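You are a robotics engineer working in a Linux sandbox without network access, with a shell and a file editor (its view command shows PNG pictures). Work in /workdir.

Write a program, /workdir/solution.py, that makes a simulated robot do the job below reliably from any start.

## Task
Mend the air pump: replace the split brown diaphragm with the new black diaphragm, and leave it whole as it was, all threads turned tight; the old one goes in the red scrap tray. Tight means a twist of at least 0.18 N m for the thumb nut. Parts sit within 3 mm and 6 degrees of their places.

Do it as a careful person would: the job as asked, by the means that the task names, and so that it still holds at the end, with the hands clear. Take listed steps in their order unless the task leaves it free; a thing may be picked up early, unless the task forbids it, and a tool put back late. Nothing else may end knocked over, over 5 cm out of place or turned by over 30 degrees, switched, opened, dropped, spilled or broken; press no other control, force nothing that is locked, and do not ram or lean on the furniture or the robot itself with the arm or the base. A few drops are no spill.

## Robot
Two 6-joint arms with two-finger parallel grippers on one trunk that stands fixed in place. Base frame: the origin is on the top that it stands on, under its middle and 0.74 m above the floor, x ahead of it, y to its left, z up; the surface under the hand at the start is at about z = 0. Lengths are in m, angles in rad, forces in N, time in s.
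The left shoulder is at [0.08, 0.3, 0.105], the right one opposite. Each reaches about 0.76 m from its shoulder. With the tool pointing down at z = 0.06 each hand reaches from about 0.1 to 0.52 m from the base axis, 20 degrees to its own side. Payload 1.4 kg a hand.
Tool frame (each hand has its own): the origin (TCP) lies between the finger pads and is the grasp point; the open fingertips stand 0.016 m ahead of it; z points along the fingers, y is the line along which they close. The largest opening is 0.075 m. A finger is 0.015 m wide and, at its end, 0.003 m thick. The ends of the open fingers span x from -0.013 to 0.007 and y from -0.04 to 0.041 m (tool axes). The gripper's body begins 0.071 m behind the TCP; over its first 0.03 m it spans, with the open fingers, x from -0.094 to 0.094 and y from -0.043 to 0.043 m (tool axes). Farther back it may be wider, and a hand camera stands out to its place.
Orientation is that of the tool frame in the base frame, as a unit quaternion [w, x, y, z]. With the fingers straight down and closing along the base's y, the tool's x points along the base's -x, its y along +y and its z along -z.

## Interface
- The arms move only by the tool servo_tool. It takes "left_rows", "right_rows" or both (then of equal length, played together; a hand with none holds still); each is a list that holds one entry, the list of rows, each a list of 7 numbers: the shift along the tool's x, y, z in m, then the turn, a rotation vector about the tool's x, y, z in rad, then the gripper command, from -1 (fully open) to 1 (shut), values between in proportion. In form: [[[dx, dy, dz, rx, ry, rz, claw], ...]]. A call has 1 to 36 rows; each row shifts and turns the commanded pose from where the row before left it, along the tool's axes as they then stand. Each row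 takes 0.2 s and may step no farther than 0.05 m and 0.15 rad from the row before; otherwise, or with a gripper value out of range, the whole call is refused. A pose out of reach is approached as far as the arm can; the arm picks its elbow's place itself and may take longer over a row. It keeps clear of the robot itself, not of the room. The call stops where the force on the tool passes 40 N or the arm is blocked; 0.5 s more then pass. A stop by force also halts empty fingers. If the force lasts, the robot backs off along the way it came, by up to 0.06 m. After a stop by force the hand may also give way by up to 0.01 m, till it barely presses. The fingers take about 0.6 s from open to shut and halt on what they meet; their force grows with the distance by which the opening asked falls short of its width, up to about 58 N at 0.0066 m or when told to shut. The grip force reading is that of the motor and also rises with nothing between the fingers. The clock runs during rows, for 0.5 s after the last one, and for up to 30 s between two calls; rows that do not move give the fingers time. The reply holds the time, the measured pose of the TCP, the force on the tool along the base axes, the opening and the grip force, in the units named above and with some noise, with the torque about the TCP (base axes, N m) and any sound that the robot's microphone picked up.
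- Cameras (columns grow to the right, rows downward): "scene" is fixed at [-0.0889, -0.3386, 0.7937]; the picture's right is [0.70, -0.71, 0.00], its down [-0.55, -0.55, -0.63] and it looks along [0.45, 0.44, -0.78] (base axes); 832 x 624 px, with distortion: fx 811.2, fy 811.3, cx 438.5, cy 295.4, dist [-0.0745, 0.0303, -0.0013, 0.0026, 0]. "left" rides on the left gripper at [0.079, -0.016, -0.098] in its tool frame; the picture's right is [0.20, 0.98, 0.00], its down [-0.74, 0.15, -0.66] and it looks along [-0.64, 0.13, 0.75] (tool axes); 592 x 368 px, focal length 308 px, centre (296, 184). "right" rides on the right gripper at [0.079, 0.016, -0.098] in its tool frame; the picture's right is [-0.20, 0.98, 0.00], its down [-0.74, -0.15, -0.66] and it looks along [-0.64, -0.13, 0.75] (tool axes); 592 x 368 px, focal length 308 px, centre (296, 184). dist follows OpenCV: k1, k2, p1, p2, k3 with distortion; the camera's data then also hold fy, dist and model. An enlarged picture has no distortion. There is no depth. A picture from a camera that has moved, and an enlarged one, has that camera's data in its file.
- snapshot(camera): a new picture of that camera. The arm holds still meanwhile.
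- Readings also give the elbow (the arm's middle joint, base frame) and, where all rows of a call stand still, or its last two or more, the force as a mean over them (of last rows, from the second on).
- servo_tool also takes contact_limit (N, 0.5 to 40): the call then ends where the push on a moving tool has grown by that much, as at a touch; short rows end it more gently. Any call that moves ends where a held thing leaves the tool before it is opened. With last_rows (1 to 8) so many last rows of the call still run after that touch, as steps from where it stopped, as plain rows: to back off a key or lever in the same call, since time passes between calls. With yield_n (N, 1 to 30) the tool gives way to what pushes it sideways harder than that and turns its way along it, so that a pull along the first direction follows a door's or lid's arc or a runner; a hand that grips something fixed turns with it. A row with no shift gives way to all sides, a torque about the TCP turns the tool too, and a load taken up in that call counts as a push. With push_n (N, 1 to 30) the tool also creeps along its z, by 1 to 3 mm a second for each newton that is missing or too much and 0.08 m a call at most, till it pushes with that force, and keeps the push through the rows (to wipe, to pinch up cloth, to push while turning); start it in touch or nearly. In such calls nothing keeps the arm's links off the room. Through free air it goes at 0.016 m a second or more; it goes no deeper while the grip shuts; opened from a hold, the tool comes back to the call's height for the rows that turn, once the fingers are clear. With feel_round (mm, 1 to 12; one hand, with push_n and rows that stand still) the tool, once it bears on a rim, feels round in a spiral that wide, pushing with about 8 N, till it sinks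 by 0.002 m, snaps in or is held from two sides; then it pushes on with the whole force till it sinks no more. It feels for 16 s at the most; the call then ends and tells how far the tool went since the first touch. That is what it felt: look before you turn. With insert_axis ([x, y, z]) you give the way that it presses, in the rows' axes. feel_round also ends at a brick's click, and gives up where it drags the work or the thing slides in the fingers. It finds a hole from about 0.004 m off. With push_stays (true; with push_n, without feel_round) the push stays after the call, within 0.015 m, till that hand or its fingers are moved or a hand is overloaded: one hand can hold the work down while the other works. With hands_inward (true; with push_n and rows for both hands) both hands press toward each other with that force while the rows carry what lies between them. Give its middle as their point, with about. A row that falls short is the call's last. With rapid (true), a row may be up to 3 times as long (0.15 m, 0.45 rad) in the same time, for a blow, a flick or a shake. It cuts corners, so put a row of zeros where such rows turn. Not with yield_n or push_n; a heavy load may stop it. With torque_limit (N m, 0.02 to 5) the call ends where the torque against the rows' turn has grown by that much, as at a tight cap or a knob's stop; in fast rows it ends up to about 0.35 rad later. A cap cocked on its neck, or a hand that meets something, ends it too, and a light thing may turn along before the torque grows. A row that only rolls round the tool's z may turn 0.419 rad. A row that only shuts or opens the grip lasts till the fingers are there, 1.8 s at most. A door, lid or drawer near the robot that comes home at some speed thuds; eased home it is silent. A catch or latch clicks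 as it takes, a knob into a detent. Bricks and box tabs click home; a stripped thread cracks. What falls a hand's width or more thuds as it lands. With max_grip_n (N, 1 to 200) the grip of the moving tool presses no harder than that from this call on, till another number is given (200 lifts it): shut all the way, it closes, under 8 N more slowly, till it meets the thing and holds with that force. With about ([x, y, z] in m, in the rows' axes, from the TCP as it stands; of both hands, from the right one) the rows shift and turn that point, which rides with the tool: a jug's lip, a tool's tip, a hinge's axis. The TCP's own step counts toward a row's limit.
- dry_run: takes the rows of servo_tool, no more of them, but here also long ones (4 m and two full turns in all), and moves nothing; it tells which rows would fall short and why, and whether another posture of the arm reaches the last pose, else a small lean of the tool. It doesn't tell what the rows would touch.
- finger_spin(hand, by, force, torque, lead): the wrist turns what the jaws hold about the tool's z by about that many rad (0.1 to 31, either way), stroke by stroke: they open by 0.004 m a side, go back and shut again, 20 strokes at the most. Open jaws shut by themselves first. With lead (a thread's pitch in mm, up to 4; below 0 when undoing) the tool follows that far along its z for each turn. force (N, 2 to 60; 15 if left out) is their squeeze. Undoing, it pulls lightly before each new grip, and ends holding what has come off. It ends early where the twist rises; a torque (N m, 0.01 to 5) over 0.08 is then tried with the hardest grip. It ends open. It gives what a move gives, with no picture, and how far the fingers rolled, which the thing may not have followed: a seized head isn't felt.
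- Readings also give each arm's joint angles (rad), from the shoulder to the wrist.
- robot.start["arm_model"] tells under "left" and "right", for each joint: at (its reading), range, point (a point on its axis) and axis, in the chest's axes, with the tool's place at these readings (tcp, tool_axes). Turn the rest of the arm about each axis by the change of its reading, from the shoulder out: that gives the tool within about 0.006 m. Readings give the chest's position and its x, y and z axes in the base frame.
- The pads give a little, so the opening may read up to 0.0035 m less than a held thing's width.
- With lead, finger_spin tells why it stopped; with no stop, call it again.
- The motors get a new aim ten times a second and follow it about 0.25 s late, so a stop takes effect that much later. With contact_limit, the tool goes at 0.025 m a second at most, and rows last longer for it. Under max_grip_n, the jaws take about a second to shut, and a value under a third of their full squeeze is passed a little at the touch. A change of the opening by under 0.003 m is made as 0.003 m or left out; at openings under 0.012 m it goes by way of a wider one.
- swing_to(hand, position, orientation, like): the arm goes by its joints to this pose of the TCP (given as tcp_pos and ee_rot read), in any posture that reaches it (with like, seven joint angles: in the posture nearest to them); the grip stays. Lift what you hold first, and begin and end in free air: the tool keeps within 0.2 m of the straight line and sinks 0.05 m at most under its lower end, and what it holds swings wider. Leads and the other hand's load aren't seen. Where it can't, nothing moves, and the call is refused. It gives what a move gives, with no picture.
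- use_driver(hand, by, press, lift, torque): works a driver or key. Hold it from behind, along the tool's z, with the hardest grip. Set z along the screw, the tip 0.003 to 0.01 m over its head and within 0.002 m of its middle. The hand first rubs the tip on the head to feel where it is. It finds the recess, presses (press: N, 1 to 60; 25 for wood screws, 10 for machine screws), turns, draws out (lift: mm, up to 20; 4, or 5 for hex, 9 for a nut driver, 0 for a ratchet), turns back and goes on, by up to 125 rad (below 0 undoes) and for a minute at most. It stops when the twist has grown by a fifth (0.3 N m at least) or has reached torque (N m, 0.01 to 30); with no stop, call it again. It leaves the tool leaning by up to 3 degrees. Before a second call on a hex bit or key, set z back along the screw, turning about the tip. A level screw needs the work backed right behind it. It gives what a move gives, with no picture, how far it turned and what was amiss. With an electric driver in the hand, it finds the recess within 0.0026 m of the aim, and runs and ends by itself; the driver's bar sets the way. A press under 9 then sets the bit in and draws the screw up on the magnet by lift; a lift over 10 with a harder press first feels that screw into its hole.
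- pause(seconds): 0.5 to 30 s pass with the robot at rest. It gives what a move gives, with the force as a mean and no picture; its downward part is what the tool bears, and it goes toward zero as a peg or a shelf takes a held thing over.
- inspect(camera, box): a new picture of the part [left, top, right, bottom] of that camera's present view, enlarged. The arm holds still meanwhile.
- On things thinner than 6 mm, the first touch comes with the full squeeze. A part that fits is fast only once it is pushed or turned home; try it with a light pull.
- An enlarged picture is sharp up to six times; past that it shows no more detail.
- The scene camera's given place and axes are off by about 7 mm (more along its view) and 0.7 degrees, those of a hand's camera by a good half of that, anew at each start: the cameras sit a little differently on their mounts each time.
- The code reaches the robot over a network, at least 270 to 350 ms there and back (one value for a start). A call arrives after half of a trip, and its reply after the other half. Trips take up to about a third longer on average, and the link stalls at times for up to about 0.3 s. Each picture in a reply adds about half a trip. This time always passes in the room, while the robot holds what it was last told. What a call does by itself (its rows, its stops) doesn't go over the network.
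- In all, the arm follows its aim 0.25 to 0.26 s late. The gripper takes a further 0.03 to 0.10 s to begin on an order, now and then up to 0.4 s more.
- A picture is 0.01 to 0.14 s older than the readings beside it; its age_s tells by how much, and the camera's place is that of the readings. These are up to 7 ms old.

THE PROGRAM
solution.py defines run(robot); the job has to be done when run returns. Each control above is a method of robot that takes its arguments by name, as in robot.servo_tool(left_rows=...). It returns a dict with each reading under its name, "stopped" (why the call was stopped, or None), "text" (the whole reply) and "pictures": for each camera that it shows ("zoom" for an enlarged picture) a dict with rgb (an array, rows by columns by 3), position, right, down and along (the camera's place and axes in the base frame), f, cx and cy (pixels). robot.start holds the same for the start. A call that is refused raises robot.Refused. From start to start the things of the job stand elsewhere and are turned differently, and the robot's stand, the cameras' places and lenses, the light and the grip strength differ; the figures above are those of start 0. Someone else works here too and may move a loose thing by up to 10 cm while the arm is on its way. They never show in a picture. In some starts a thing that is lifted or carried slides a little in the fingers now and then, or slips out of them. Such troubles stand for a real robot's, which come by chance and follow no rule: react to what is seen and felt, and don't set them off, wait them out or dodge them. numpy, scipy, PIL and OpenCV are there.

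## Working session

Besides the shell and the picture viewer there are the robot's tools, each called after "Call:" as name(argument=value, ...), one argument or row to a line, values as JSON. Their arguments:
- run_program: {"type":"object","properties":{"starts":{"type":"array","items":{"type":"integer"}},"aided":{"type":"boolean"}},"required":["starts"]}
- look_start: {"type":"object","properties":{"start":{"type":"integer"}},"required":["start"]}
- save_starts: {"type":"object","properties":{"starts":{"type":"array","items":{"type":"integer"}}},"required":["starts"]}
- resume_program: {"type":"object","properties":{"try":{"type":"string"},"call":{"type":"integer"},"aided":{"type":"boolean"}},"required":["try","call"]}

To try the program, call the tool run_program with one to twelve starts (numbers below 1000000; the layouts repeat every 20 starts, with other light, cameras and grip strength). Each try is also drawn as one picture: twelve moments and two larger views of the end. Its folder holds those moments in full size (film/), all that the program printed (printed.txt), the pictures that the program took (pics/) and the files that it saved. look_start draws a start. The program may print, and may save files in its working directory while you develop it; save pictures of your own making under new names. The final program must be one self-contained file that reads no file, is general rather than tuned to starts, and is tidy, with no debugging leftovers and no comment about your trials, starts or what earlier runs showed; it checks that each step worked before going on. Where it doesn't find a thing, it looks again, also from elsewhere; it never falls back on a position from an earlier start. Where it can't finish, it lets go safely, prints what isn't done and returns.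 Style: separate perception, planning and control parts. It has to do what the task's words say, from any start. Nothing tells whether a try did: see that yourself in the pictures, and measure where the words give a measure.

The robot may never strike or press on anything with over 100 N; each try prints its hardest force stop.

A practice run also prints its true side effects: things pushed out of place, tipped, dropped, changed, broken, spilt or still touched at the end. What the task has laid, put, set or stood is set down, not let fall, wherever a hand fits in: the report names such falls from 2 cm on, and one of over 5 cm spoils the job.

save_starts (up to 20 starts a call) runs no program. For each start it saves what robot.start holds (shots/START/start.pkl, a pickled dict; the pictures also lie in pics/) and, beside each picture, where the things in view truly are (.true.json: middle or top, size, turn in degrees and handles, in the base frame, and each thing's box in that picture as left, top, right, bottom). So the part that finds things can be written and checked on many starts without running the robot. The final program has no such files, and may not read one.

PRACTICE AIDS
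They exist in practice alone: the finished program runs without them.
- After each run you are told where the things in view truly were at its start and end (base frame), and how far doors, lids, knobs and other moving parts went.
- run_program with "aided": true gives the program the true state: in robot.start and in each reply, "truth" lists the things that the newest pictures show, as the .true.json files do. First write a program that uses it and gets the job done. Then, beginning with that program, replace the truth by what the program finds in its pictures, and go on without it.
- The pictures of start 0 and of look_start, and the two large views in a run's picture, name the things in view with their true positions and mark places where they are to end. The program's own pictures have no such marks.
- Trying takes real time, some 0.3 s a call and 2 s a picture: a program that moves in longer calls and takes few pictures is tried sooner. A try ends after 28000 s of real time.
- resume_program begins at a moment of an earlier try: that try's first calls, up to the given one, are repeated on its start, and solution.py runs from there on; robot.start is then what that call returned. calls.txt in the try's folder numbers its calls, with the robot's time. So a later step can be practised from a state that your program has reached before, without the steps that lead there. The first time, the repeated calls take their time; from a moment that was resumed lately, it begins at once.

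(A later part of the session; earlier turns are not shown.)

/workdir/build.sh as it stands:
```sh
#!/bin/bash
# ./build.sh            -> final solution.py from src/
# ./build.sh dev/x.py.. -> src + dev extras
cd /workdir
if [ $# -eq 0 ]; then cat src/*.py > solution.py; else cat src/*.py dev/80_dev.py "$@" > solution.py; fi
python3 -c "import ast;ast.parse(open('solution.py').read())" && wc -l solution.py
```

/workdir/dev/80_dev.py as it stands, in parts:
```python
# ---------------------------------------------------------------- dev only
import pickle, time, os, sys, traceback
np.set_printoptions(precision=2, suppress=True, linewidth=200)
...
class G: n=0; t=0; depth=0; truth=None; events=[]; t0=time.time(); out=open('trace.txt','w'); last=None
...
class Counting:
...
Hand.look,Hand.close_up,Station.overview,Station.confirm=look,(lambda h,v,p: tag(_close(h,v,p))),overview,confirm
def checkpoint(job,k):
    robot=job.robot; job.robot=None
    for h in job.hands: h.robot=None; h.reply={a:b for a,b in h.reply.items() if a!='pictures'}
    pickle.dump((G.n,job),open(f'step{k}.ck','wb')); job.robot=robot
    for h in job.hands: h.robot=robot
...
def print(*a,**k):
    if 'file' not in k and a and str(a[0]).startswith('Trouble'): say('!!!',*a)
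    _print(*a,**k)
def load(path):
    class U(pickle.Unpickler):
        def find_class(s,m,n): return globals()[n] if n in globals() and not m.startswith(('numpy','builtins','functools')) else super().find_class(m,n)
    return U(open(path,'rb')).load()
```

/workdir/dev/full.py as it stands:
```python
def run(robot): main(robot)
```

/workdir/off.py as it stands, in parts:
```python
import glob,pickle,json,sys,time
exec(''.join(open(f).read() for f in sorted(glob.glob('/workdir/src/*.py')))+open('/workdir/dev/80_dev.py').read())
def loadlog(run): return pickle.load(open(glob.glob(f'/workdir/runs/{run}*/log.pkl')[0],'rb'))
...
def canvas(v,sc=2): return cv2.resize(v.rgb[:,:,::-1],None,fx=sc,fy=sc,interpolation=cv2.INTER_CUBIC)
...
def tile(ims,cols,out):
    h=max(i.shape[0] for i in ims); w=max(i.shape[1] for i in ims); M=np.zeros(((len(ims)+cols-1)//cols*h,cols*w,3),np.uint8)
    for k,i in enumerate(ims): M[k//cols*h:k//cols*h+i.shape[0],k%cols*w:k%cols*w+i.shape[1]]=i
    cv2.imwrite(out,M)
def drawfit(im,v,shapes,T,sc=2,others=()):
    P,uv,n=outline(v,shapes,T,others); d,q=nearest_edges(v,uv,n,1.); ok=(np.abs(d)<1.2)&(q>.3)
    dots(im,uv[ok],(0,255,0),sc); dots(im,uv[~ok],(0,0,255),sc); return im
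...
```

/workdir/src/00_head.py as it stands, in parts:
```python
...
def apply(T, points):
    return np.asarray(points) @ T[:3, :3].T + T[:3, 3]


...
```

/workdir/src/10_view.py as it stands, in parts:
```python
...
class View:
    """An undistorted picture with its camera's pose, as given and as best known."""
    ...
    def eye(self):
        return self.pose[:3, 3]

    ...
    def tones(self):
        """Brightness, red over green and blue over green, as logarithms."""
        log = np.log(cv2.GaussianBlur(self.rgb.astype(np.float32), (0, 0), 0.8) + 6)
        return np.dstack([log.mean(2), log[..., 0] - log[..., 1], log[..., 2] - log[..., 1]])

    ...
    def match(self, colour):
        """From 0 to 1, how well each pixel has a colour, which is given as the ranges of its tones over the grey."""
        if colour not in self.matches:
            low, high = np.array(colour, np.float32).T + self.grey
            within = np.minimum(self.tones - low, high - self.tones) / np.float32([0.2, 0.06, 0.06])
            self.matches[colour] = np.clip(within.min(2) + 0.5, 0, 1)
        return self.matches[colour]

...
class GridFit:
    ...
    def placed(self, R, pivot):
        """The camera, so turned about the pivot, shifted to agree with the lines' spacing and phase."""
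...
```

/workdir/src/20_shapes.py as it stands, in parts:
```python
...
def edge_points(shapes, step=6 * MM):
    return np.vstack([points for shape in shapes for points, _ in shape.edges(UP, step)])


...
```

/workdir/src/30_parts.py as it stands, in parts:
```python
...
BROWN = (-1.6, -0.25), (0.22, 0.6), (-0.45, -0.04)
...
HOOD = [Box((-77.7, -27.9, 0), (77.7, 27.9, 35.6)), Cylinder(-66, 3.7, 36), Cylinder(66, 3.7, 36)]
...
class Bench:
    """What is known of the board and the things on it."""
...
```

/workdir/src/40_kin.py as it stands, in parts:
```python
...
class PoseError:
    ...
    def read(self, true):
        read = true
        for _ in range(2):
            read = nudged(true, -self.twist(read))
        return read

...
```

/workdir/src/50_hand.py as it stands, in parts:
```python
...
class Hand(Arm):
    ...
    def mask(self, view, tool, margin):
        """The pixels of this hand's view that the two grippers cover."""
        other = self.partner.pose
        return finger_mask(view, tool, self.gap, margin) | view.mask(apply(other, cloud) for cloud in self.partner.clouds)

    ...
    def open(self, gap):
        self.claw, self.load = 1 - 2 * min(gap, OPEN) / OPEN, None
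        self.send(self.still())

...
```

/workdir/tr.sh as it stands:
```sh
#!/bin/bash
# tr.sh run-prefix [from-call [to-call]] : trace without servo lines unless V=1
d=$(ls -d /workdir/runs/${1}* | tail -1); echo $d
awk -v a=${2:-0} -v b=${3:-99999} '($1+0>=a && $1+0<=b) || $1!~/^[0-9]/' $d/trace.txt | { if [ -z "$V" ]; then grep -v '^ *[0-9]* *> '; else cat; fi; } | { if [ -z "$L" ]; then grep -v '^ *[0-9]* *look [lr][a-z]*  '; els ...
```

```bash
cd /workdir && cat src/60_job.py
```

```text
# ======================================================================================
# Control: the job
# ======================================================================================

PITCH = 1 * MM
THREAD = 6 * MM  # how far a nut goes up before it is free
TIGHT = 0.18


def lift_of(part):
    """How far above its seat a part sits."""
    return part.sits[2, 3] - part.seat[2, 3]


def is_seated(part):
    if part.sits is None:
        return False
    off = difference(part.seat, part.sits)
    return norm(off[:3]) < 2.2 * MM and tilt_of(part.sits) < 7 * DEG and (not part.period or abs(off[5]) < 3 * DEG)


class Job(Handling):

    def __init__(self, robot):
        super().__init__(robot)
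        self.undone = {}

    def steps(self):
        bench = self.bench
        return ([(f"take off the {nut.name}", partial(self.take_off_nut, nut)) for nut in bench.nuts]
                + [("take off the cover", self.take_off_cover),
                   ("take out the lever", partial(self.set_aside, bench.lever)),
                   ("pull off the old diaphragm and put it in the scrap tray", self.scrap_old),
                   ("push on the new diaphragm", self.fit_new),
                   ("put back the lever", partial(self.put_back, bench.lever)),
                   ("put back the cover", partial(self.put_back, bench.cover))]
                + [(f"screw on and tighten the {nut.name}", partial(self.fit_nut, nut)) for nut in bench.nuts]
                + [("check the pump", self.inspect)])

    def survey(self):
        """Finds the board, and on it the pump, the tray and the new diaphragm."""
        if self.bench is None:
            self.overview()
        self.find_lost()
        self.visit(self.bench.pump)

    def set_aside(self, part):
        """Sees to it that a part is off the pump and lies in a free place."""
        if self.holder(part) or part.sits is not None:
            return self.park(part)
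        if not part.period and not part.examined:
            self.examine(part)
        if parking_cost(self.bench, part, part.pose, ground_plan(self.bench, part)) == np.inf:
            self.park(part) if part.period or is_upright(part.pose) else self.stand_up(part)

    def strokes(self, nut, clockwise):
        """Stands the open fingers round the nut, ready for a stroke, over and over; yields the hand and its plan."""
        bench = self.bench
        plan = plan_strokes(self.hands, nut, bench, self.obstacles(nut), self.current)
        hand, start = plan.arm, plan.high if clockwise else plan.low
        self.use(hand)
        if norm(apply(hand.pose @ plan.grasp, ZERO) - bench.pose_of(nut)[:3, 3]) > 8 * MM:
            headings = np.linspace(plan.low, plan.high, 9)
            tools = [plan.tool(bench.pose_of(nut), heading) for heading in headings]
            self.approach(hand, nut, min(tools, key=lambda tool: awkwardness(hand, tool, bench.board)))
        while True:
            pivot = bench.pose_of(nut)[:3, 3]
            middle = (plan.low + plan.high) / 2
            hand.turn(pivot, start - middle - wrap(yaw_of(hand.pose @ plan.grasp) - middle))
            hand.move(plan.tool(bench.pose_of(nut), start), 2 * MM)
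            self.measure(self.views(hand), nut)
            tool = plan.tool(flat(*(bench.pump.pose @ nut.seat)[:2, 3], bench.pose_of(nut)[2, 3]), start)
            if norm(difference(hand.pose, tool)[:3]) > 1.2 * MM:
                hand.move(tool, 1.5 * MM)
            yield hand, plan
            hand.open(nut.kind.width + PLAY)

    def unscrew(self, nut):
        bench = self.bench
        for hand, plan in islice(self.strokes(nut, clockwise=False), 45):
            turned, span = self.undone.get(nut, 0.0), plan.high - plan.low
            pivot, seated = bench.pose_of(nut)[:3, 3], lift_of(nut) < 1 * MM
            self.grip(hand, nut, 58 if seated else nut.kind.grip)
            if seated and turned != span:
                self.twist(hand, pivot, np.arange(1, 5) * 8 * DEG)
                span -= 32 * DEG
            hand.turn(pivot, span, PITCH * span / (2 * np.pi))
            self.undone[nut] = turned + span
            if self.undone[nut] * PITCH / (2 * np.pi) > THREAD + 0.3 * MM and lift_of(nut) > THREAD - 1.5 * MM:
                if self.lift_nut(hand, nut):
                    return
        raise Trouble(f"the {nut.name} does not come off")

    def lift_nut(self, hand, nut):
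        """Draws the nut off its stud, unless the pump comes up with it."""
        bench, start, sits = self.bench, hand.pose, nut.sits
        position = (bench.pump.pose @ nut.seat)[:3, 3] + UP * THREAD
        self.take(hand, nut, flat(*position, yaw_of(start) + np.pi))
        hand.move(raised(start, 9 * MM), step=3 * MM)
        view = self.check_hold(hand)[0]
        if pump_stays_down(view, bench, nut):
            hand.move(raised(start, 0.018))
            return True
        hand.move(start, step=3 * MM)
        hand.load, nut.sits = None, sits
        return False

    def twist(self, hand, pivot, angles, enough=np.inf):
        """Turns the gripped nut slowly while pressing the pump down; returns the greatest twist that was felt."""
        start, point, felt = hand.read, apply(inv(hand.pose), pivot), 0.0
        hand.exert(-11 * UP, point, start)
        for angle in angles:
            hand.exert(-11 * UP, point, about(apply(start, point), UP * angle) @ start)
            felt = max(felt, -np.sign(angle) * hand.reading("wrist_torque")[2])
            if felt > enough:
                break
        hand.relax()
        return felt

    def take_off_nut(self, nut):
        if nut.sits is not None:
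            self.unscrew(nut)
        self.set_aside(nut)

    def take_off_cover(self):
        """With the cover off it shows which end of the pump is which."""
        bench = self.bench
        self.set_aside(bench.cover)
        hand = self.nearest_hand(bench.pump.pose[:3, 3])
        self.use(hand)
        self.travel(hand, two_sides(vantages(hand, bench.pump.pose[:3, 3], bench.board, self.obstacles()))[0])
        judges = judges_of(self.views(hand), bench.pump, bench)
        same, other = (Sighting(judges, bench.pump.pose @ flat(yaw=yaw)) for yaw in (0, np.pi))
        if best_of([same, other]) is other:
            bench.turn_round()
        self.measure([judges[0].view], bench.lever)

    def fits_both(self, hold, pull):
        """Asks the robot whether the two arms get to these poses, one after the other, without meeting."""
        ways = []
        for hand, tool in ((hold.arm, hold.tool), (pull.arm, pull.pick.tool)):
            swing = hand.swing(hand.pose, raised(tool, 0.05))
            poses = [swing[int(k)] for k in np.linspace(0, len(swing) - 1, 9)[1:]] + between(swing[-1], tool, 0.02, 1)
            ways.append(hand.rows([hand.error.read(pose) for pose in poses], limits=(1, 3)))
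        rows = {f"{hold.arm.side}_rows": [ways[0] + hold.arm.still(len(ways[1]))],
                f"{pull.arm.side}_rows": [pull.arm.still(len(ways[0])) + ways[1]]}
        return "short" not in self.robot.dry_run(**rows)["text"]

    def hold_down(self, hold):
        hand, pump = hold.arm, self.bench.pump
        relation = inv(pump.pose) @ hold.tool
        hand.shut(10)
        self.travel(hand, raised(hold.tool, 0.05))
        for height in (0.018, 5 * MM):
            views = self.views(hand)
            if Likeness(views[0], pump, [])(pump.pose)[1] > 0.4:
                self.confirm(views, pump)
            hand.move(raised(pump.pose @ relation, height), 2 * MM)
        hand.look(self.bench.board)
        hand.move(raised(pump.pose @ relation, 3 * MM), 1.5 * MM)
        hand.sink(5 * MM, 2 * MM)
        hand.exert(-5 * UP, UP * FINGERTIP)

    def pull_off(self):
        """One hand holds the chassis down while the other pulls the diaphragm off its boss."""
        bench, old = self.bench, self.bench.old
        for hand in self.hands:
            if not hand.calibrated:
                self.use(hand)
                self.travel(hand, two_sides(vantages(hand, look_spot(hand, bench.pump), bench.board, self.obstacles()))[0])
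                hand.look(bench.board)
        for hand in self.hands:
            self.rest(hand)
            hand.open(old.kind.width + PLAY)
        hold, pull = next((pair for pair in islice(plan_pulls(self.hands, bench), 80) if self.fits_both(*pair)), (None, None))
        if hold is None:
            raise Trouble("the two hands find no room at the pump")
        holder, puller = hold.arm, pull.arm
        spin, before = inv(bench.pose_of(old)) @ pull.pick.pose, bench.pump.pose
        self.hold_down(hold)
        self.current = puller
        self.approach(puller, old, bench.pump.pose @ inv(before) @ pull.pick.tool)
        self.grip(puller, old, 45)
        pose, start, held = bench.pose_of(old) @ spin, puller.read, holder.read
        puller.heard = ""
        for force in range(6, 27, 2):
            holder.exert(-np.clip(hold.press_for(force) + 5, 10, 28) * UP, UP * FINGERTIP, held)
            puller.exert(force * UP, apply(inv(start), puller.error.read(pose)[:3, 3]) * [0, 0, 0] + UP * 0.01, start)
            if "pop" in puller.heard or puller.read[2, 3] - start[2, 3] > 7 * MM:
                break
        if "pop" not in puller.heard:
            puller.exert(at=start)
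            raise Trouble("the old diaphragm does not come off")
        puller.relax()
        self.take(puller, old, puller.pose @ inv(puller.error.true(start)) @ pose)
        holder.relax()
        puller.move(raised(puller.error.true(start), 0.045))
        self.rest(puller)
        holder.move(raised(holder.pose, 0.03))
        self.rest(holder)
        holder.open(OPEN)

    def scrap_old(self):
        bench, old = self.bench, self.bench.old
        if old.sits is not None:
            self.pull_off()
        if self.holder(old) or not lies_in_tray(bench, old):
            self.set_down(*self.fetch(old, tray_goal))
        if not lies_in_tray(bench, old):
            raise Trouble("the old diaphragm is not in the tray")

    def push_home(self, hand, part):
        """Presses on the diaphragm, ever harder, till it snaps on."""
        start, hand.heard = hand.read, ""
        point = apply(inv(hand.pose), part.pose[:3, 3])
        for force in range(8, 31, 3):
            hand.exert(-force * UP, point, start)
            if "snap" in hand.heard or start[2, 3] - hand.read[2, 3] > 7 * MM:
                break
        hand.relax()

    def fit_new(self):
        new = self.bench.new
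        if not is_seated(new):
            hand, reach, _ = self.fetch(new, seat_goal)
            self.engage(hand, new, reach)
            hand.shut(50)
            self.push_home(hand, new)
            self.let_go(hand, new)
        if not is_seated(new):
            raise Trouble("the new diaphragm is not home on its boss")

    def put_back(self, part):
        if not is_seated(part):
            hand, reach, _ = self.fetch(part, seat_goal)
            goal = self.engage(hand, part, reach)
            hand.sink(part.pose[2, 3] - goal[2, 3] + 2 * MM, 2 * MM)
            self.let_go(hand, part)
        if not is_seated(part):
            raise Trouble(f"the {part.name} does not sit in its place")

    def start_nut(self, nut):
        """Sets the nut on its stud and gives it as much of a turn as this grasp allows."""
        hand, reach, _ = self.fetch(nut, seat_goal)
        pivot = self.engage(hand, nut, reach)[:3, 3]
        angles = list(takewhile(lambda angle: hand.room(about(pivot, UP * angle) @ hand.pose) > 0, -np.arange(1, 13) * 15 * DEG))
        if angles:
            hand.turn(pivot, angles[-1], PITCH * angles[-1] / (2 * np.pi), torque_limit=0.15)
        hand.open(nut.kind.width + PLAY)
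        nut.sits = raised(nut.seat, THREAD)

    def fit_nut(self, nut):
        bench, idle, snug = self.bench, [], False
        if nut.sits is None:
            self.start_nut(nut)
        for hand, plan in islice(self.strokes(nut, clockwise=True), 45):
            pivot, span = bench.pose_of(nut)[:3, 3], plan.high - plan.low
            if snug and lift_of(nut) < 1.2 * MM:
                self.grip(hand, nut, 58)
                friction = np.median(idle) if idle else 0.06
                twist = self.twist(hand, pivot, -np.arange(2, 22) * 3 * DEG, friction + TIGHT + 0.1) - friction
                if twist > TIGHT + 0.05:
                    hand.open(nut.kind.width + PLAY)
                    return hand.move(raised(hand.pose, 0.025))
                snug = twist > 0.08
            else:
                self.grip(hand, nut, nut.kind.grip)
                snug = bool(hand.turn(pivot, -span, -PITCH * span / (2 * np.pi), torque_limit=0.15))
                idle += [hand.reading("wrist_torque")[2]] * (not snug and lift_of(nut) > 1.5 * MM)
        raise Trouble(f"the {nut.name} does not get tight")

    def inspect(self):
        for part in (*self.bench.nuts, self.bench.cover):
            self.visit(part)
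            if not is_seated(part):
                raise Trouble(f"the {part.name} does not sit in its place")

    def make_safe(self, trouble):
        """Takes all force off the work, lets go of what cannot be carried and lifts the hands clear."""
        for hand in self.hands:
            hand.relax()
        lost = trouble.part if isinstance(trouble, Lost) else None
        for hand in sorted(self.hands, key=lambda hand: hand is not self.current):
            if hand.load is lost:
                hand.load = None
            if hand.claw == 1 and not hand.load and hand.gap > 6 * MM:
                hand.open(hand.gap + PLAY)
            clear = lifted(hand, hand.body, raised(hand.pose, 0), CRUISE)
            if clear is not None and clear[2, 3] > hand.pose[2, 3] + 5 * MM:
                hand.send(hand.rows_along([between(hand.pose, clear, 0.01, 0.1)]))
        if lost:
            lost.pose, lost.sits, lost.lost = self.bench.pose_of(lost), None, True

    def attempt(self, step):
        """Tries a step till it has worked, finding again what has gone astray."""
        trouble = None
        for _ in range(8):
            try:
                if trouble:
                    self.make_safe(trouble)
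                    self.find_lost()
                return step()
            except Trouble as caught:
                trouble = caught
                print(f"Trouble: {trouble}.")
        raise trouble

    def finish(self):
        for hand in self.hands:
            if hand.load:
                self.attempt(partial(self.park, hand.load))
        for hand in self.hands:
            self.rest(hand)


def run(robot):
    job = Job(robot)
    job.attempt(job.survey)
    steps = job.steps()
    try:
        while steps:
            job.attempt(steps[0][1])
            steps.pop(0)
    except Trouble as trouble:
        job.make_safe(trouble)
        print(f"Not done: {'; '.join(name for name, _ in steps)}.")
    job.finish()
```

```bash
cd /workdir && ./build.sh dev/full.py
```

```text
2371 solution.py
```

Call:
run_program(
  starts=[4],
  aided=true,
)

```text
start 4: the program ran to its end; ended at 24 s after 13 calls; force stops 0; side effects: none; picture: runs/036_start4/film.png
truly, at the start (base frame, m): air pump chassis middle [0.281, 0.032, 0.043], turned -105.0 degrees; air pump cover middle [0.281, 0.032, 0.049], turned -105.0 degrees; new black diaphragm middle [0.191, 0.235, 0.022], turned -74.0 degrees; thumb nut middle [0.298, 0.095, 0.075], turned -105.0 degrees; thumb nut middle [0.264, -0.032, 0.075], turned -105.0 degrees; scrap top [0.238, -0.127, 0.013], turned -93.0 degrees; grey project board middle [0.309, 0.085, 0.005], turned -93.0 degrees; red scrap tray middle [0.238, -0.127, 0.02], turned -93.0 degrees; air pump leaflet middle [0.583, 0.093, 0.133], turned -90.0 degrees; orange towel middle [0.389, 0.569, 0.022], its own corners [[0.479, 0.58, 0.003], [0.396, 0.669, 0.003], [0.305, 0.68, 0.022], [0.308, 0.441, 0.005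]], 30% lying open; cream laundry basket middle [0.54, -0.635, 0.045], turned 90.0 degrees; teal t-shirt middle [0.544, -0.658, 0.046], its own corners (two of the hem, then the upper outer ends) [[0.662, -0.655, 0.007], [0.533, -0.676, 0.005], [0.63, -0.528, 0.006], [0.622, -0.722, 0.005]], the middle of its top edge [0.428, -0.627, 0.007], 13% lying open
truly, at the end (base frame, m): air pump chassis middle [0.281, 0.032, 0.043], turned -105.0 degrees; air pump cover middle [0.281, 0.032, 0.049], turned -105.0 degrees; new black diaphragm middle [0.191, 0.235, 0.022], turned -74.0 degrees; thumb nut middle [0.298, 0.095, 0.075], turned -105.0 degrees; thumb nut middle [0.264, -0.032, 0.075], turned -105.0 degrees; scrap top [0.238, -0.127, 0.013], turned -93.0 degrees; grey project board middle [0.309, 0.085, 0.005], turned -93.0 degrees; red scrap tray middle [0.238, -0.127, 0.02], turned -93.0 degrees; air pump leaflet middle [0.583, 0.093, 0.133], turned -90.0 degrees; folded teal t-shirt middle [0.129, -0.669, 0.029], turned -89.0 degrees; cream laundry basket middle [0.54, -0.635, 0.045], turned 90.0 degrees
                                                                                                                                                                                                                                                                                                                                                                                                                                                                                                                                                                                                                                                                                                                                                                                                                                                                                                                                                                                                                                                                                                                                                                                                                                                                                                              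                                                                                                                                                                                                                                                                                                                                                                                                                                                                                                                                                                                                                                                                                                                                                                                                                                                                                                                                                                                                                                                                                                                                                                                                                                                                                    .
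```

```bash
cd /workdir && V=1 L=1 ./tr.sh 036 | head -80; ls runs/036_start4 runs/036_start4/pics
```

```text
/workdir/runs/036_start4
   1 overview True (306.0,84.3,0.0) y-93.6 t0.0 [5.1 0.02 -0.09]
   1 find_lost 
   2 overview True (306.0,84.3,0.0) y-93.6 t0.0 [5.1 0.02 -0.09]
   2 search pump -> L0.75 S0.72 n179 v1.00 (276.8,31.7,9.0) y74.4 t0.0 
   2 search scrap tray -> L0.79 S0.58 n58 v1.00 (231.2,-125.7,9.0) y88.2 t0.0 
   2 search new diaphragm -> L0.87 S0.56 n35 v1.00 (188.6,235.0,9.0) y0.0 t0.0 
   2 visit pump
   3 > r 13r [287.9 -299.6 182.5] F [0.5 -0.2 1.1] Mz -0.03 gap 75.0 
   3 calibrate left
   4 > l 16r [302. 366.3 129.9] F [0.9 -0.6 0.7] Mz 0.02 gap 75.0 
   5 > l 1r [301.9 366.7 129.9] F [0.2 -0.9 -0.6] Mz 0.02 gap 20.5 
   7 > l 1r [302. 366.6 129.9] F [0.6 -0.9 0.7] Mz 0.04 gap 45.3 
   9 > l 1r [302. 366.6 129.9] F [0.4 0.4 -0.5] Mz -0.01 gap 75.0 
  10 mount [78.2 -13.5 -92.69] [78.26 -16.1 -96.54] 0.89
  11 count_squares (306.0,84.3,0.0) y-93.6 t0.0 -> True 
  11 look left [300.6 366.1 131.9] [-59.2 -2.8 3.5] innov [6.8 0.3 5.9 -0.7 -4.6 -0.7] grey [5.27 -0.01 -0.06]
  12 > l 24r [252.5 35.2 116.6] F [-3.9 4.8 -2.4] Mz -0.06 gap 75.0 
  13 look left [244.5 29.3 116.4] [0. -0.3 0.3] innov [-1.6 -3.3 -5.3 0.4 -0.2 0.3] grey [5.21 -0.01 -0.06]
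  13 confirm pump L0.67 S0.89 n310 v0.91 (277.1,31.7,9.0) y-105.7 t0.0 d [0.3 -0. -0.1]
  13 search pump -> L0.67 S0.89 n310 v0.91 (277.1,31.7,9.0) y74.3 t0.0 
  13 = -> left [1.6s]
  13 CRASH Traceback (most recent call last):
  File "solution.py", line 2357, in main
    checkpoint(job,k); say('=== STEP',k,steps[k][0],f'real {time.time()-G.t0:.0f}s cpu {time.process_time():.0f}s'); job.attempt(steps[k][1]); k+=1
    ~~~~~~~~~~^^^^^^^
  File "solution.py", line 2345, in checkpoint
    pickle.dump((G.n,job),open(f'step{k}.ck','wb')); job.robot=robot
    ~~~~~~~~~~~^^^^^^^^^^^^^^^^^^^^^^^^^^^^^^^^^^^^
_pickle.PicklingError: Can't pickle <class '<run_path>.Job'>: import of module '<run_path>' failed

runs/036_start4:
calls.txt
events.pkl
film
film.png
pics
printed.txt
solution.py
step0.ck
trace.txt

runs/036_start4/pics:
000_left.json
000_left.png
000_right.json
000_right.png
000_scene.json
000_scene.png
001_scene.json
001_scene.png
002_scene.json
002_scene.png
007_left.json
007_left.png
009_left.json
009_left.png
012_left.json
012_left.png
013_left.json
013_left.png
016_left.json
016_left.png
```

```bash
cd /workdir && cat runs/036_start4/calls.txt | cut -c1-150 && python3 - <<'E'
import re
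s=open('dev/80_dev.py').read()
s=s.replace("pickle.dump((G.n,job),open(f'step{k}.ck','wb')); job.robot=robot","P(open(f'step{k}.ck','wb')).dump((G.n,job)); job.robot=robot")
s=s.replace("def checkpoint(job,k):","""class P(pickle.Pickler):
    def persistent_id(s,o):
        if isinstance(o,type) and globals().get(o.__name__) is o and o.__module__==P.__module__: return o.__name__
        if isinstance(o,Kind): return next(k for k,v in globals().items() if v is o)
    def reducer_override(s,o):
        if type(o).__module__==P.__module__ and not isinstance(o,type) and hasattr(o,'__dict__'): return object.__new__,(type(o),),o.__dict__
        return NotImplemented
def checkpoint(job,k):""")
s=s.replace("""        def find_class(s,m,n): return globals()[n] if n in globals() and not m.startswith(('numpy','builtins','functools')) else super().find_class(m,n)
""","""        def persistent_load(s,n): return globals()[n]
""")
s=s.replace("return object.__new__,(type(o),),o.__dict__","return copyreg._reconstructor,(type(o),object,None),o.__dict__").replace("import pickle, time","import copyreg, pickle, time")
open('dev/80_dev.py','w').write(s)
E
./build.sh dev/full.py; cat off.py | head -30; cat t15.py | head -30
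```

```text
1 0.2 s snapshot
2 1.6 s snapshot
3 6.5 s servo_tool
4 10.7 s servo_tool
5 12.2 s servo_tool
6 12.6 s snapshot
7 14.2 s servo_tool
8 14.5 s snapshot
9 15.9 s servo_tool
10 16.3 s snapshot
11 17.2 s snapshot
12 23.6 s servo_tool
13 24.0 s snapshot
2378 solution.py
import glob,pickle,json,sys,time
exec(''.join(open(f).read() for f in sorted(glob.glob('/workdir/src/*.py')))+open('/workdir/dev/80_dev.py').read())
def loadlog(run): return pickle.load(open(glob.glob(f'/workdir/runs/{run}*/log.pkl')[0],'rb'))
def mkview(e):
    T=e['given']; v=View(dict(f=e['f'],cx=e['centre'][0]+.5,cy=e['centre'][1]+.5,rgb=e['rgb'],right=T[:3,0],down=T[:3,1],along=T[:3,2],position=T[:3,3])); v.pose=e['pose'].copy(); v.registered=e['registered']; v.tool=v.pose@inv(e['mount']); return v
def canvas(v,sc=2): return cv2.resize(v.rgb[:,:,::-1],None,fx=sc,fy=sc,interpolation=cv2.INTER_CUBIC)
def dots(im,uv,col,sc=2,r=10):
    for u in uv:
        if np.abs(u).max()<5000: cv2.circle(im,tuple(int(x) for x in((u+.5)*sc-.5)*16),r,col,-1,cv2.LINE_AA,4)
def drawgrid(im,v,B,sc=2):
    P=[[x,y,.009] for x in np.arange(-.28,.281,.04) for y in np.arange(-.145,.145,.004)]+[[x,y,.009] for y in np.arange(-.115,.13,.04) for x in np.arange(-.3,.3,.004)]
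    dots(im,v.project(apply(B,P)),(255,0,255),sc,9)
def tile(ims,cols,out):
    h=max(i.shape[0] for i in ims); w=max(i.shape[1] for i in ims); M=np.zeros(((len(ims)+cols-1)//cols*h,cols*w,3),np.uint8)
    for k,i in enumerate(ims): M[k//cols*h:k//cols*h+i.shape[0],k%cols*w:k%cols*w+i.shape[1]]=i
    cv2.imwrite(out,M)
def drawfit(im,v,shapes,T,sc=2,others=()):
    P,uv,n=outline(v,shapes,T,others); d,q=nearest_edges(v,uv,n,1.); ok=(np.abs(d)<1.2)&(q>.3)
    dots(im,uv[ok],(0,255,0),sc); dots(im,uv[~ok],(0,0,255),sc); return im
def paramfit(x0,sig,build,reaches=(4,3,2,1.5,1,1,1)):
    """build(x)-> list of (view,shapes,T,others); fits params by edge distance"""
    x=np.array(x0,float); sig=np.array(sig,float)
    for reach in reaches:
        H=np.diag(sig**-2.); g=-(x-x0)/sig**2; base=build(x); pert=[build(x+np.eye(len(x))[k]*sig[k]*1e-4) for k in range(len(x))]
        for j,(v,sh,T,oth) in enumerate(base):
            eye=apply(inv(T),v.eye); step=max(3*norm(eye)/v.f,.0004)*1.0137
            def pts(v,sh,T):
                eye=apply(inv(T),v.eye); e=[e for s in sh for e in s.edges(eye,step)]; return [np.vstack(c) for c in zip(*e)]
            P,D=pts(v,sh,T); keep=visible(v,apply(T,P),oth)&~hidden(P,eye,sh); P,D=P[keep],D[keep]
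            uv=v.project(apply(T,P)); a=v.project(apply(T,P+1e-4*D))-uv; a/=norm(a,axis=1,keepdims=True)+1e-12; n=a[:,::-1]*[-1,1]
exec(open('off.py').read())
np.set_printoptions(precision=2,suppress=True,linewidth=200)
class Fake:
    def __init__(s,start): s.start=start
    def snapshot(s,camera): return {'pictures':{camera:s.start['pictures'][camera]}}
def things(s):
    d={}
    for c in('left','right','scene'):
        for t in json.load(open(f'shots/{s}/pics/000_{c}.true.json'))['things']: d[t['name']]=t
    return d
INNER=[Cylinder(-66,3,22,67),Cylinder(66,3,22,67),Cylinder(-44,6,22,38),Cylinder(-44,3,38,49),Box((22,-19,22),(52,19,30)),Box((27,-10,30),(47,10,34))]
OLD=[Cylinder(-12,14,22,36),Cylinder(-12,2.6,36,48)]
inner=Solid(INNER); full=Solid(INNER+OLD+[Box((-78,-28,0),(78,28,18))])
def azimuth(h,p): return np.arctan2(*(p-h.kinematics.base)[1::-1])
def holds(h,P):
    out=[]; g=gripper(0,h.side)
    for x,y,z in[(12,0,22),(12,-17,22),(12,17,22),(-34,-18,22),(-34,18,22),(37,0,34),(-48,-18,22),(-48,18,22),(60,-17,22),(60,17,22)]:
        c=np.array([28*x+22*12,28*y])/12; res=12*norm(np.maximum(np.abs(c)-[78,28],0))*MM; p=apply(P,np.array([x,y,z])*MM)
        for a,lean,roll in product(range(-60,61,20),(25,40,55,68),(-100,-70,-35,0,35,70,100)):
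            R=pointing_down([0,0,0],azimuth(h,p)+a*DEG,lean*DEG)[:3,:3]@rot([0,0,roll*DEG])
            tips=np.array([(x_,y_,16) for x_ in(-4.5,5.5) for y_ in(-3,3)])*MM@R.T
            T=frame(R,p-np.r_[tips.mean(0)[:2],tips[:,2].min()])
            if apply(T,g.points)[:,2].min()<.018 or h.room(T)<0.05 or h.room(raised(T,.05))<0: continue
            c=headroom(g,T,[(full,P)])
            if c>.002: out.append((res,c,(x,y,a,lean,roll),T))
    return out
def pulls(h,P):
    out=[]; p=apply(P,[-.012,0,.042]); g=gripper(38,h.side)
    for a,lean in product(range(-110,111,20),(-8,0,8,16,24)):
        T=pointing_down(p,azimuth(h,p)+a*DEG,lean*DEG)
```

Call:
run_program(
  starts=[4],
  aided=true,
)

```text
start 4: the program ran to its end; ended at 151 s after 69 calls; force stops 0; side effects: none; picture: runs/037_start4/film.png
truly, at the start (base frame, m): air pump chassis middle [0.281, 0.032, 0.043], turned -105.0 degrees; air pump cover middle [0.281, 0.032, 0.049], turned -105.0 degrees; new black diaphragm middle [0.191, 0.235, 0.022], turned -74.0 degrees; thumb nut middle [0.298, 0.095, 0.075], turned -105.0 degrees; thumb nut middle [0.264, -0.032, 0.075], turned -105.0 degrees; scrap top [0.238, -0.127, 0.013], turned -93.0 degrees; grey project board middle [0.309, 0.085, 0.005], turned -93.0 degrees; red scrap tray middle [0.238, -0.127, 0.02], turned -93.0 degrees; air pump leaflet middle [0.583, 0.093, 0.133], turned -90.0 degrees; orange towel middle [0.389, 0.569, 0.022], its own corners [[0.479, 0.58, 0.003], [0.396, 0.669, 0.003], [0.305, 0.68, 0.022], [0.308, 0.441, 0.005]], 30% lying open; cream laundry basket middle [0.54, -0.635, 0.045], turned 90.0 degrees; teal t-shirt middle [0.544, -0.658, 0.046], its own corners (two of the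 hem, then the upper outer ends) [[0.662, -0.655, 0.007], [0.533, -0.676, 0.005], [0.63, -0.528, 0.006], [0.622, -0.722, 0.005]], the middle of its top edge [0.428, -0.627, 0.007], 13% lying open
truly, at the end (base frame, m): air pump chassis middle [0.281, 0.032, 0.043], turned -105.0 degrees; air pump cover middle [0.281, 0.032, 0.049], turned -105.0 degrees; new black diaphragm middle [0.191, 0.235, 0.022], turned -74.0 degrees; thumb nut middle [0.298, 0.095, 0.075], turned -105.0 degrees; thumb nut middle [0.264, -0.032, 0.075], turned -105.0 degrees; scrap top [0.238, -0.127, 0.013], turned -93.0 degrees; red scrap tray middle [0.238, -0.127, 0.02], turned -93.0 degrees; grey project board middle [0.309, 0.085, 0.005], turned -93.0 degrees; orange towel middle [0.389, 0.569, 0.022], its own corners [[0.479, 0.58, 0.003], [0.396, 0.669, 0.003], [0.305, 0.68, 0.022], [0.308, 0.441, 0.005]], 30% lying open; air pump leaflet middle [0.583, 0.093, 0.133], turned -90.0 degrees; folded teal t-shirt middle [0.146, -0.664, 0.009], turned -91.0 degrees; folded teal t-shirt middle [0.129, -0.669, 0.029], turned -89.0 degrees; cream laundry basket middle [0.54, -0.635, 0.045], turned 90.0 degrees
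                                                                                                                                                                                                                                                                                                                                                                                                                                                                                                                                                                                                                                                                                                                                                                                                                                                                                                                                                                                                                                                                                                                                                                                                                                                                                                                                                                                                                                                                                                                                                                                                                                                                                                                                                                                                                                                                                                                                                                                                                                                                                                                                                                                                                                                                                                                                                                                                                                                                                                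                                                                                                  .
```

```bash
cd /workdir && V=1 L=1 ./tr.sh 037 13 | head -120
```

```text
/workdir/runs/037_start4
  13 look left [245.4 28.5 116.3] [0.1 -0.4 0.2] innov [-2.2 -3.8 -5.2 0.5 -0.3 -0.] grey [5.21 -0.01 -0.06]
  13 confirm pump L0.68 S0.89 n306 v0.91 (277.1,31.6,9.0) y-105.7 t0.0 d [0.3 -0.1 -0.1]
  13 search pump -> L0.68 S0.89 n306 v0.91 (277.1,31.6,9.0) y74.3 t0.0 
  13 = -> left [1.5s]
  13 === STEP 0 take off the thumb nut 1 real 20s cpu 4s
  13 unscrew thumb nut 1
  13 plan_strokes thumb nut 1 left -> strokes left c0.0 -141..59 lean0 
  13 approach left thumb nut 1 (295.0,95.2,86.5) y63.9 t180.0
  14 > l 1r [253.5 34.5 116.6] F [-0.8 1.2 -1.3] Mz -0.01 gap 40.9 
  15 > l 25r [302.4 100.2 136.6] F [0.4 0.3 0.3] Mz 0.05 gap 40.9 
  16 look left [294. 93. 136.5] [-115.9 0.6 0.] innov [-0.4 -0.8 0.1 0.1 -0.3 -0.2] grey [5.18 -0.02 -0.06]
  16 confirm pump L0.60 S0.86 n230 v0.98 (277.2,32.1,9.0) y-105.8 t0.0 d [0.1 0.4 -0.]
  16 sight_seated thumb nut 1 -> L0.99 S0.81 n56 v0.89 (295.0,95.7,68.0) y-105.8 t0.2 
  16 off seat [-0.1 -0.2 1. 0.2 -0.1 -0.]
  17 > l 3r [304.3 104.4 110.6] F [3.4 -5.3 1.9] Mz 0.07 gap 40.9 
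  18 look left [296.2 97.4 110.7] [-116.4 0.3 0.1] innov [0.5 0.7 0. 0.1 -0.1 0.] grey [5.12 -0.02 -0.06]
  18 confirm pump L0.60 S0.86 n233 v0.92 (277.2,32.1,9.0) y-105.8 t0.0 d [-0. 0. -0.]
  18 sight_seated thumb nut 1 -> L0.98 S0.74 n57 v0.90 (295.0,95.7,67.6) y-105.8 t0.4 
  18 off seat [-0.1 -0.2 0.6 0.3 -0.2 -0.]
  19 > l 2r [303.6 102.9 89.7] F [1.3 -0.9 0.8] Mz -0.01 gap 40.9 
  20 > l 1r [303.9 103.4 86.4] F [-2.2 1.9 -1.1] Mz 0.07 gap 40.9 
  21 look left [296.2 96.5 86.7] [-116. -0.2 0.1] innov [0.8 0.5 0.3 -0.1 -0.2 -0.1] grey [5.18 -0.02 -0.06]
  21 confirm pump L0.48 S0.82 n236 v0.83 (277.2,32.0,9.0) y-105.8 t0.0 d [0. -0.1 0.]
  21 sight_seated thumb nut 1 -> L0.89 S0.79 n70 v0.54 (295.0,95.6,67.1) y-105.8 t0.4 
  21 off seat [-0.1 -0.2 0.1 0.3 0.2 0.]
  22 > l 2r rapid=True [304.4 103.6 83.7] F [3.8 -3.2 1.8] Mz 0.04 gap 40.9 
  23 > l 1r [303.1 103.7 84.3] F [-0.7 0.9 -2.4] Mz 0.01 gap 40.9 
  24 look left [295.8 97.5 84.5] [-140.8 -0.2 -0.5] innov [1.2 1. -0.5 -0.1 -0.1 0.2] grey [5.29 -0.01 -0.06]
  24 confirm pump L0.17 S0.84 n263 v0.53 BAD (277.3,31.9,9.0) y-105.7 t0.0 d [0.1 -0.1 0.1]
  24 search pump -> None 
  24 !!! Trouble: the pump is not to be seen where it was.
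  24 make_safe 
  25 > l 3r [302.1 102.5 110.7] F [-0.5 0.8 -1.2] Mz -0.02 gap 40.9 
  25 find_lost 
  26 overview True (306.0,84.3,0.0) y-93.6 t0.0 [5.12 0.02 -0.09]
  26 search pump -> None 
  27 > l 36r [284.1 300.9 170.8] F [0.4 -1. -2.1] Mz -0.04 gap 40.9 
  28 > l 2r [284.1 301. 170.9] F [0.4 -0.4 -0.4] Mz -0.03 gap 40.9 
  29 overview True (306.0,84.3,0.0) y-93.6 t0.0 [5.1 0.02 -0.09]
  29 search pump -> L0.70 S0.70 n174 v1.00 (276.8,31.8,9.0) y74.2 t0.0 
  29 unscrew thumb nut 1
  29 plan_strokes thumb nut 1 left -> strokes left c0.0 -141..59 lean0 
  29 approach left thumb nut 1 (294.6,95.4,86.6) y38.9 t180.0
  30 > l 36r [303.3 103.2 137.3] F [-1. 0.5 -1.] Mz 0.05 gap 40.9 
  31 > l 2r [303.4 103.2 137.3] F [-0.6 1.7 -0.7] Mz -0.01 gap 40.9 
  32 look left [295.5 96.7 137.9] [-140.8 0.2 0.1] innov [0.9 -0. 0.1 0. -0.1 -0.] grey [5.18 -0.01 -0.06]
  32 confirm pump L0.37 S0.83 n272 v0.73 BAD (277.4,31.9,9.0) y-105.7 t0.0 d [0.6 0.1 0.1]
  32 search pump -> None 
  32 !!! Trouble: the pump is not to be seen where it was.
  32 make_safe 
  32 find_lost 
  33 overview True (306.0,84.3,0.0) y-93.6 t0.0 [5.12 0.02 -0.09]
  33 search pump -> None 
  34 > l 36r [285.5 299.2 171.5] F [-0.7 -0.5 -0.9] Mz -0.02 gap 40.9 
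  35 > l 2r [285.4 298.9 171.4] F [0. -0.3 0.6] Mz -0.06 gap 40.9 
  36 overview True (306.0,84.3,0.0) y-93.6 t0.0 [5.1 0.02 -0.09]
  36 search pump -> L0.70 S0.71 n177 v1.00 (276.7,31.8,9.0) y74.3 t0.0 
  36 unscrew thumb nut 1
  36 plan_strokes thumb nut 1 left -> strokes left c0.0 -141..59 lean0 
  36 approach left thumb nut 1 (294.4,95.4,86.6) y88.9 t180.0
  37 > l 22r [302.6 103.7 140.1] F [-1.1 1. -1.1] Mz 0.01 gap 40.9 
  38 look left [295.1 97.5 140.1] [-90.7 -1.9 2.5] innov [0.5 0.7 0.3 0.1 0. -0.] grey [5.18 -0.01 -0.06]
  38 confirm pump L0.38 S0.69 n227 v0.78 BAD (276.9,32.2,9.0) y-105.9 t0.0 d [0.1 0.4 -0.2]
  38 search pump -> None 
  38 !!! Trouble: the pump is not to be seen where it was.
  38 make_safe 
  38 find_lost 
  39 overview True (306.0,84.3,0.0) y-93.6 t0.0 [5.12 0.02 -0.09]
  39 search pump -> L0.47 S0.64 n104 v0.53 (280.4,30.7,9.0) y71.2 t0.0 
  39 unscrew thumb nut 1
  39 plan_strokes thumb nut 1 left -> strokes left c0.0 -141..59 lean0 
  39 approach left thumb nut 1 (301.5,93.3,86.6) y39.4 t180.0
  40 > l 13r [312. 99.2 135.2] F [0.8 0.1 0.6] Mz 0.02 gap 40.9 
  41 look left [304.5 92.6 135.9] [-140.5 0.1 -0.] innov [1.2 0.2 -0.1 0. -0.2 0.2] grey [5.29 -0.01 -0.06]
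  41 confirm pump L0.30 S0.44 n126 v0.74 BAD (278.4,31.6,9.0) y-107.3 t0.0 d [-2. 0.9 1.5]
  41 search pump -> None 
  41 !!! Trouble: the pump is not to be seen where it was.
  41 make_safe 
  41 find_lost 
  42 overview True (306.0,84.3,0.0) y-93.6 t0.0 [5.12 0.02 -0.09]
  42 search pump -> L0.56 S0.68 n84 v0.38 (276.1,32.1,9.0) y75.4 t0.0 
  42 unscrew thumb nut 1
  42 plan_strokes thumb nut 1 left -> strokes left c0.0 -141..59 lean0 
  42 approach left thumb nut 1 (292.6,96.1,86.6) y38.8 t180.0
  43 > l 1r [300.2 102.5 137.2] F [2.9 -3.5 2.2] Mz -0.06 gap 40.9 
  44 look left [292.5 96. 137.5] [-141.3 0.1 -0.2] innov [0.7 0.5 -0.5 0.1 0. -0.1] grey [5.19 -0.02 -0.06]
  44 confirm pump L0.41 S0.77 n259 v0.75 BAD (277.0,32.0,9.0) y-105.8 t0.0 d [0.9 -0.1 -1.2]
  44 search pump -> L0.51 S0.52 n118 v0.47 (262.1,-18.7,9.0) y74.2 t0.0 
  44 !!! Trouble: the pump has moved.
  44 make_safe 
  44 find_lost 
  44 unscrew thumb nut 1
  44 plan_strokes thumb nut 1 left -> strokes left c0.0 -149..51 lean0 
  44 approach left thumb nut 1 (279.9,45.0,86.6) y30.8 t180.0
  45 > l 4r [289. 53. 138.3] F [-1.9 2.3 -1.] Mz 0.01 gap 40.9 
  46 look left [280. 45.9 138.7] [-149. -0. 0.2] innov [1. 0.2 0.4 -0. -0.2 -0.] grey [5.17 -0.01 -0.06]
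  46 confirm pump L0.53 S0.36 n116 v0.71 BAD (262.8,-18.5,9.0) y-105.9 t0.0 d [0.7 0.2 -0.2]
  46 search pump -> L0.67 S0.80 n200 v0.83 (277.1,31.8,9.0) y74.2 t0.0 
  46 !!! Trouble: the pump has moved.
  46 make_safe 
  46 find_lost 
  46 unscrew thumb nut 1
  46 plan_strokes thumb nut 1 left -> strokes left c0.0 -141..59 lean0 
  46 approach left thumb nut 1 (294.9,95.4,86.6) y113.9 t180.0
  47 > l 17r [301.7 102. 139.3] F [-1. 0.2 0.1] Mz 0.01 gap 40.9 
  48 look left [294. 95.4 139.] [-67. -2.5 1.4] innov [-0.1 -0.1 0.1 -0.1 0.1 -0.3] grey [5.22 -0.01 -0.06]
  48 confirm pump L0.53 S0.75 n321 v0.86 (277.1,32.0,9.0) y-105.8 t0.0 d [-0. 0.2 0.]
  48 search pump -> L0.74 S0.26 n89 v0.64 (271.1,-16.4,9.0) y74.3 t0.0 
  48 sight_seated thumb nut 1 -> L0.97 S0.66 n46 v0.83 (294.9,95.6,68.4) y-105.8 t0.3 
  48 off seat [-0. -0.2 1.4 0.3 0.1 0.]
  49 > l 3r [303.1 102.5 112.5] F [-1.8 1.6 -0.7] Mz -0.05 gap 40.9 
  50 > l 1r [302.7 101.8 108.8] F [-0.7 0.8 -0.6] Mz -0.05 gap 40.9 
  51 look left [295.9 95.6 108.] [-65.8 -0. -0.2] innov [0.9 0.3 -0.1 -0. 0. 0.1] grey [5.2 -0.01 -0.06]
  51 confirm pump L0.51 S0.73 n327 v0.78 (277.1,32.0,9.0) y-105.8 t0.0 d [0. 0. -0.]
  51 sight_seated thumb nut 1 -> L0.92 S0.62 n49 v0.43 (294.9,95.5,66.8) y-105.8 t0.6 
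  51 off seat [0.1 -0.2 -0.2 0.2 0.6 0.]
  52 > l 2r [303.2 100.6 88.4] F [1.9 -1.7 0.7] Mz -0.02 gap 40.9 
  53 > l 1r [301.5 101.7 85.5] F [1.9 0.1 0.] Mz -0.01 gap 40.9 
  54 > l 1r [301.5 102. 85.9] F [4.6 -4.5 0.6] Mz -0.04 gap 40.9 
```

```bash
cd /workdir && cat > ev.py <<'E'
import os; os.environ['OMP_NUM_THREADS']='1'
import glob,pickle,json,sys,time
_cwd=os.getcwd(); os.makedirs('/tmp/ev',exist_ok=True); os.chdir('/tmp/ev')
exec(open('/workdir/off.py').read()); os.chdir(_cwd)
search,sight_seated,sight_held=_search,_seated,_held
class Run:
    def __init__(s,prefix):
        s.dir=sorted(glob.glob(f'/workdir/runs/{prefix}*'))[-1]; s.events=[]
        with open(s.dir+'/events.pkl','rb') as f:
            while True:
                try: s.events.append(pickle.load(f))
                except EOFError: break
        s.pics=[]
        for j in sorted(glob.glob(s.dir+'/pics/*.json')):
            if j.endswith('true.json'): continue
            d=json.load(open(j)); s.pics.append((j[:-4]+'png',d))
        s.key=np.array([np.r_[d['position'],np.array(d['along'])*.1,d['f']*1e-4] for _,d in s.pics])
        s.calls=[l.split()[-1] for l in open(s.dir+'/calls.txt')]
    def file(s,m):
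        k=np.r_[m['given'][:3,3],m['given'][:3,2]*.1,m['f']*1e-4]; d=norm(s.key-k,axis=1); c=np.nonzero(d<d.min()+2e-6)[0]
        if len(c)>1:
            idx=sum(x in('snapshot','inspect') for x in s.calls[:m['n']])+2; c=[c[np.abs(c-idx).argmin()]]
        return s.pics[c[0]]
    def view(s,m):
        f,d=s.file(m); d=dict(d,rgb=cv2.imread(f)[:,:,::-1]); v=View(d); v.pose=m['pose'].copy(); v.grey=m['grey']; v.registered=m['registered']; v.covered=cv2.imdecode(m['covered'],0); v.tool=m['tool']; v.n=m['n']; v.file=f; return v
    def bench(s,e):
        b=Bench(e['bench']['board'])
        for p,d in zip(b.parts,e['bench']['parts']): p.__dict__.update(d)
        return b
    def get(s,n,kind=None,part=None):
        e=next(e for e in s.events if e['views'][-1]['n']>=n and kind in(None,e['kind']) and (part is None or part in e['part'])); return s.open(e)
    def open(s,e):
        b=s.bench(e) if e['bench'] else Bench(np.eye(4)); return [s.view(m) for m in e['views']],next(p for p in b.parts if p.name==e['part']),b,e
def label(im,t): cv2.putText(im,t,(4,16),0,.55,(0,0,0),3); cv2.putText(im,t,(4,16),0,.55,(255,255,255),1); return im
def gim(a,sc=1): return cv2.resize(cv2.cvtColor(np.clip(a*255,0,255).astype(np.uint8),cv2.COLOR_GRAY2BGR),None,fx=sc,fy=sc)
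E
cat > t35.py <<'E'
exec(open('ev.py').read())
r=Run('037'); ims=[]
for n in (13,24,32,38,41,48):
    vs,p,b,e=r.get(n,'confirm'); v=vs[0]
    ims+=[label(drawfit(canvas(v,1),v,p.shapes,p.pose,1),str(n)),gim(v.match(BROWN)),gim((v.tones[...,1]-v.grey[1])*1.5)]
    m=(v.mask([apply(p.pose,edge_points(placed(HOOD,b.cover.sits)))])>0)&(v.covered==0)
    print(n,np.percentile(v.tones[m]-v.grey,[5,25,50,75,95],axis=0).T)
tile(ims,3,'v/a.png')
E
python3 t35.py
```

```text
13 [[-1.71 -1.46 -1.06 -0.67 -0.4 ]
 [ 0.15  0.24  0.3   0.35  0.39]
 [-0.79 -0.25 -0.2  -0.15 -0.07]]
24 [[-2.43 -1.72 -1.59 -1.29 -0.92]
 [ 0.07  0.14  0.23  0.28  0.39]
 [-0.95 -0.36 -0.17 -0.08 -0.05]]
32 [[-1.9  -1.57 -1.46 -1.26 -0.74]
 [ 0.13  0.2   0.24  0.26  0.34]
 [-0.92 -0.18 -0.14 -0.11 -0.08]]
38 [[-1.99 -1.66 -1.57 -1.36 -0.54]
 [ 0.1   0.24  0.29  0.32  0.43]
 [-0.98 -0.25 -0.2  -0.17 -0.05]]
41 [[-1.83 -1.53 -1.38 -1.18 -0.68]
 [ 0.    0.18  0.22  0.25  0.35]
 [-0.9  -0.17 -0.13 -0.1  -0.05]]
48 [[-1.89 -1.58 -1.   -0.71 -0.32]
 [ 0.14  0.23  0.31  0.39  0.43]
 [-0.99 -0.25 -0.2  -0.15 -0.09]]
```

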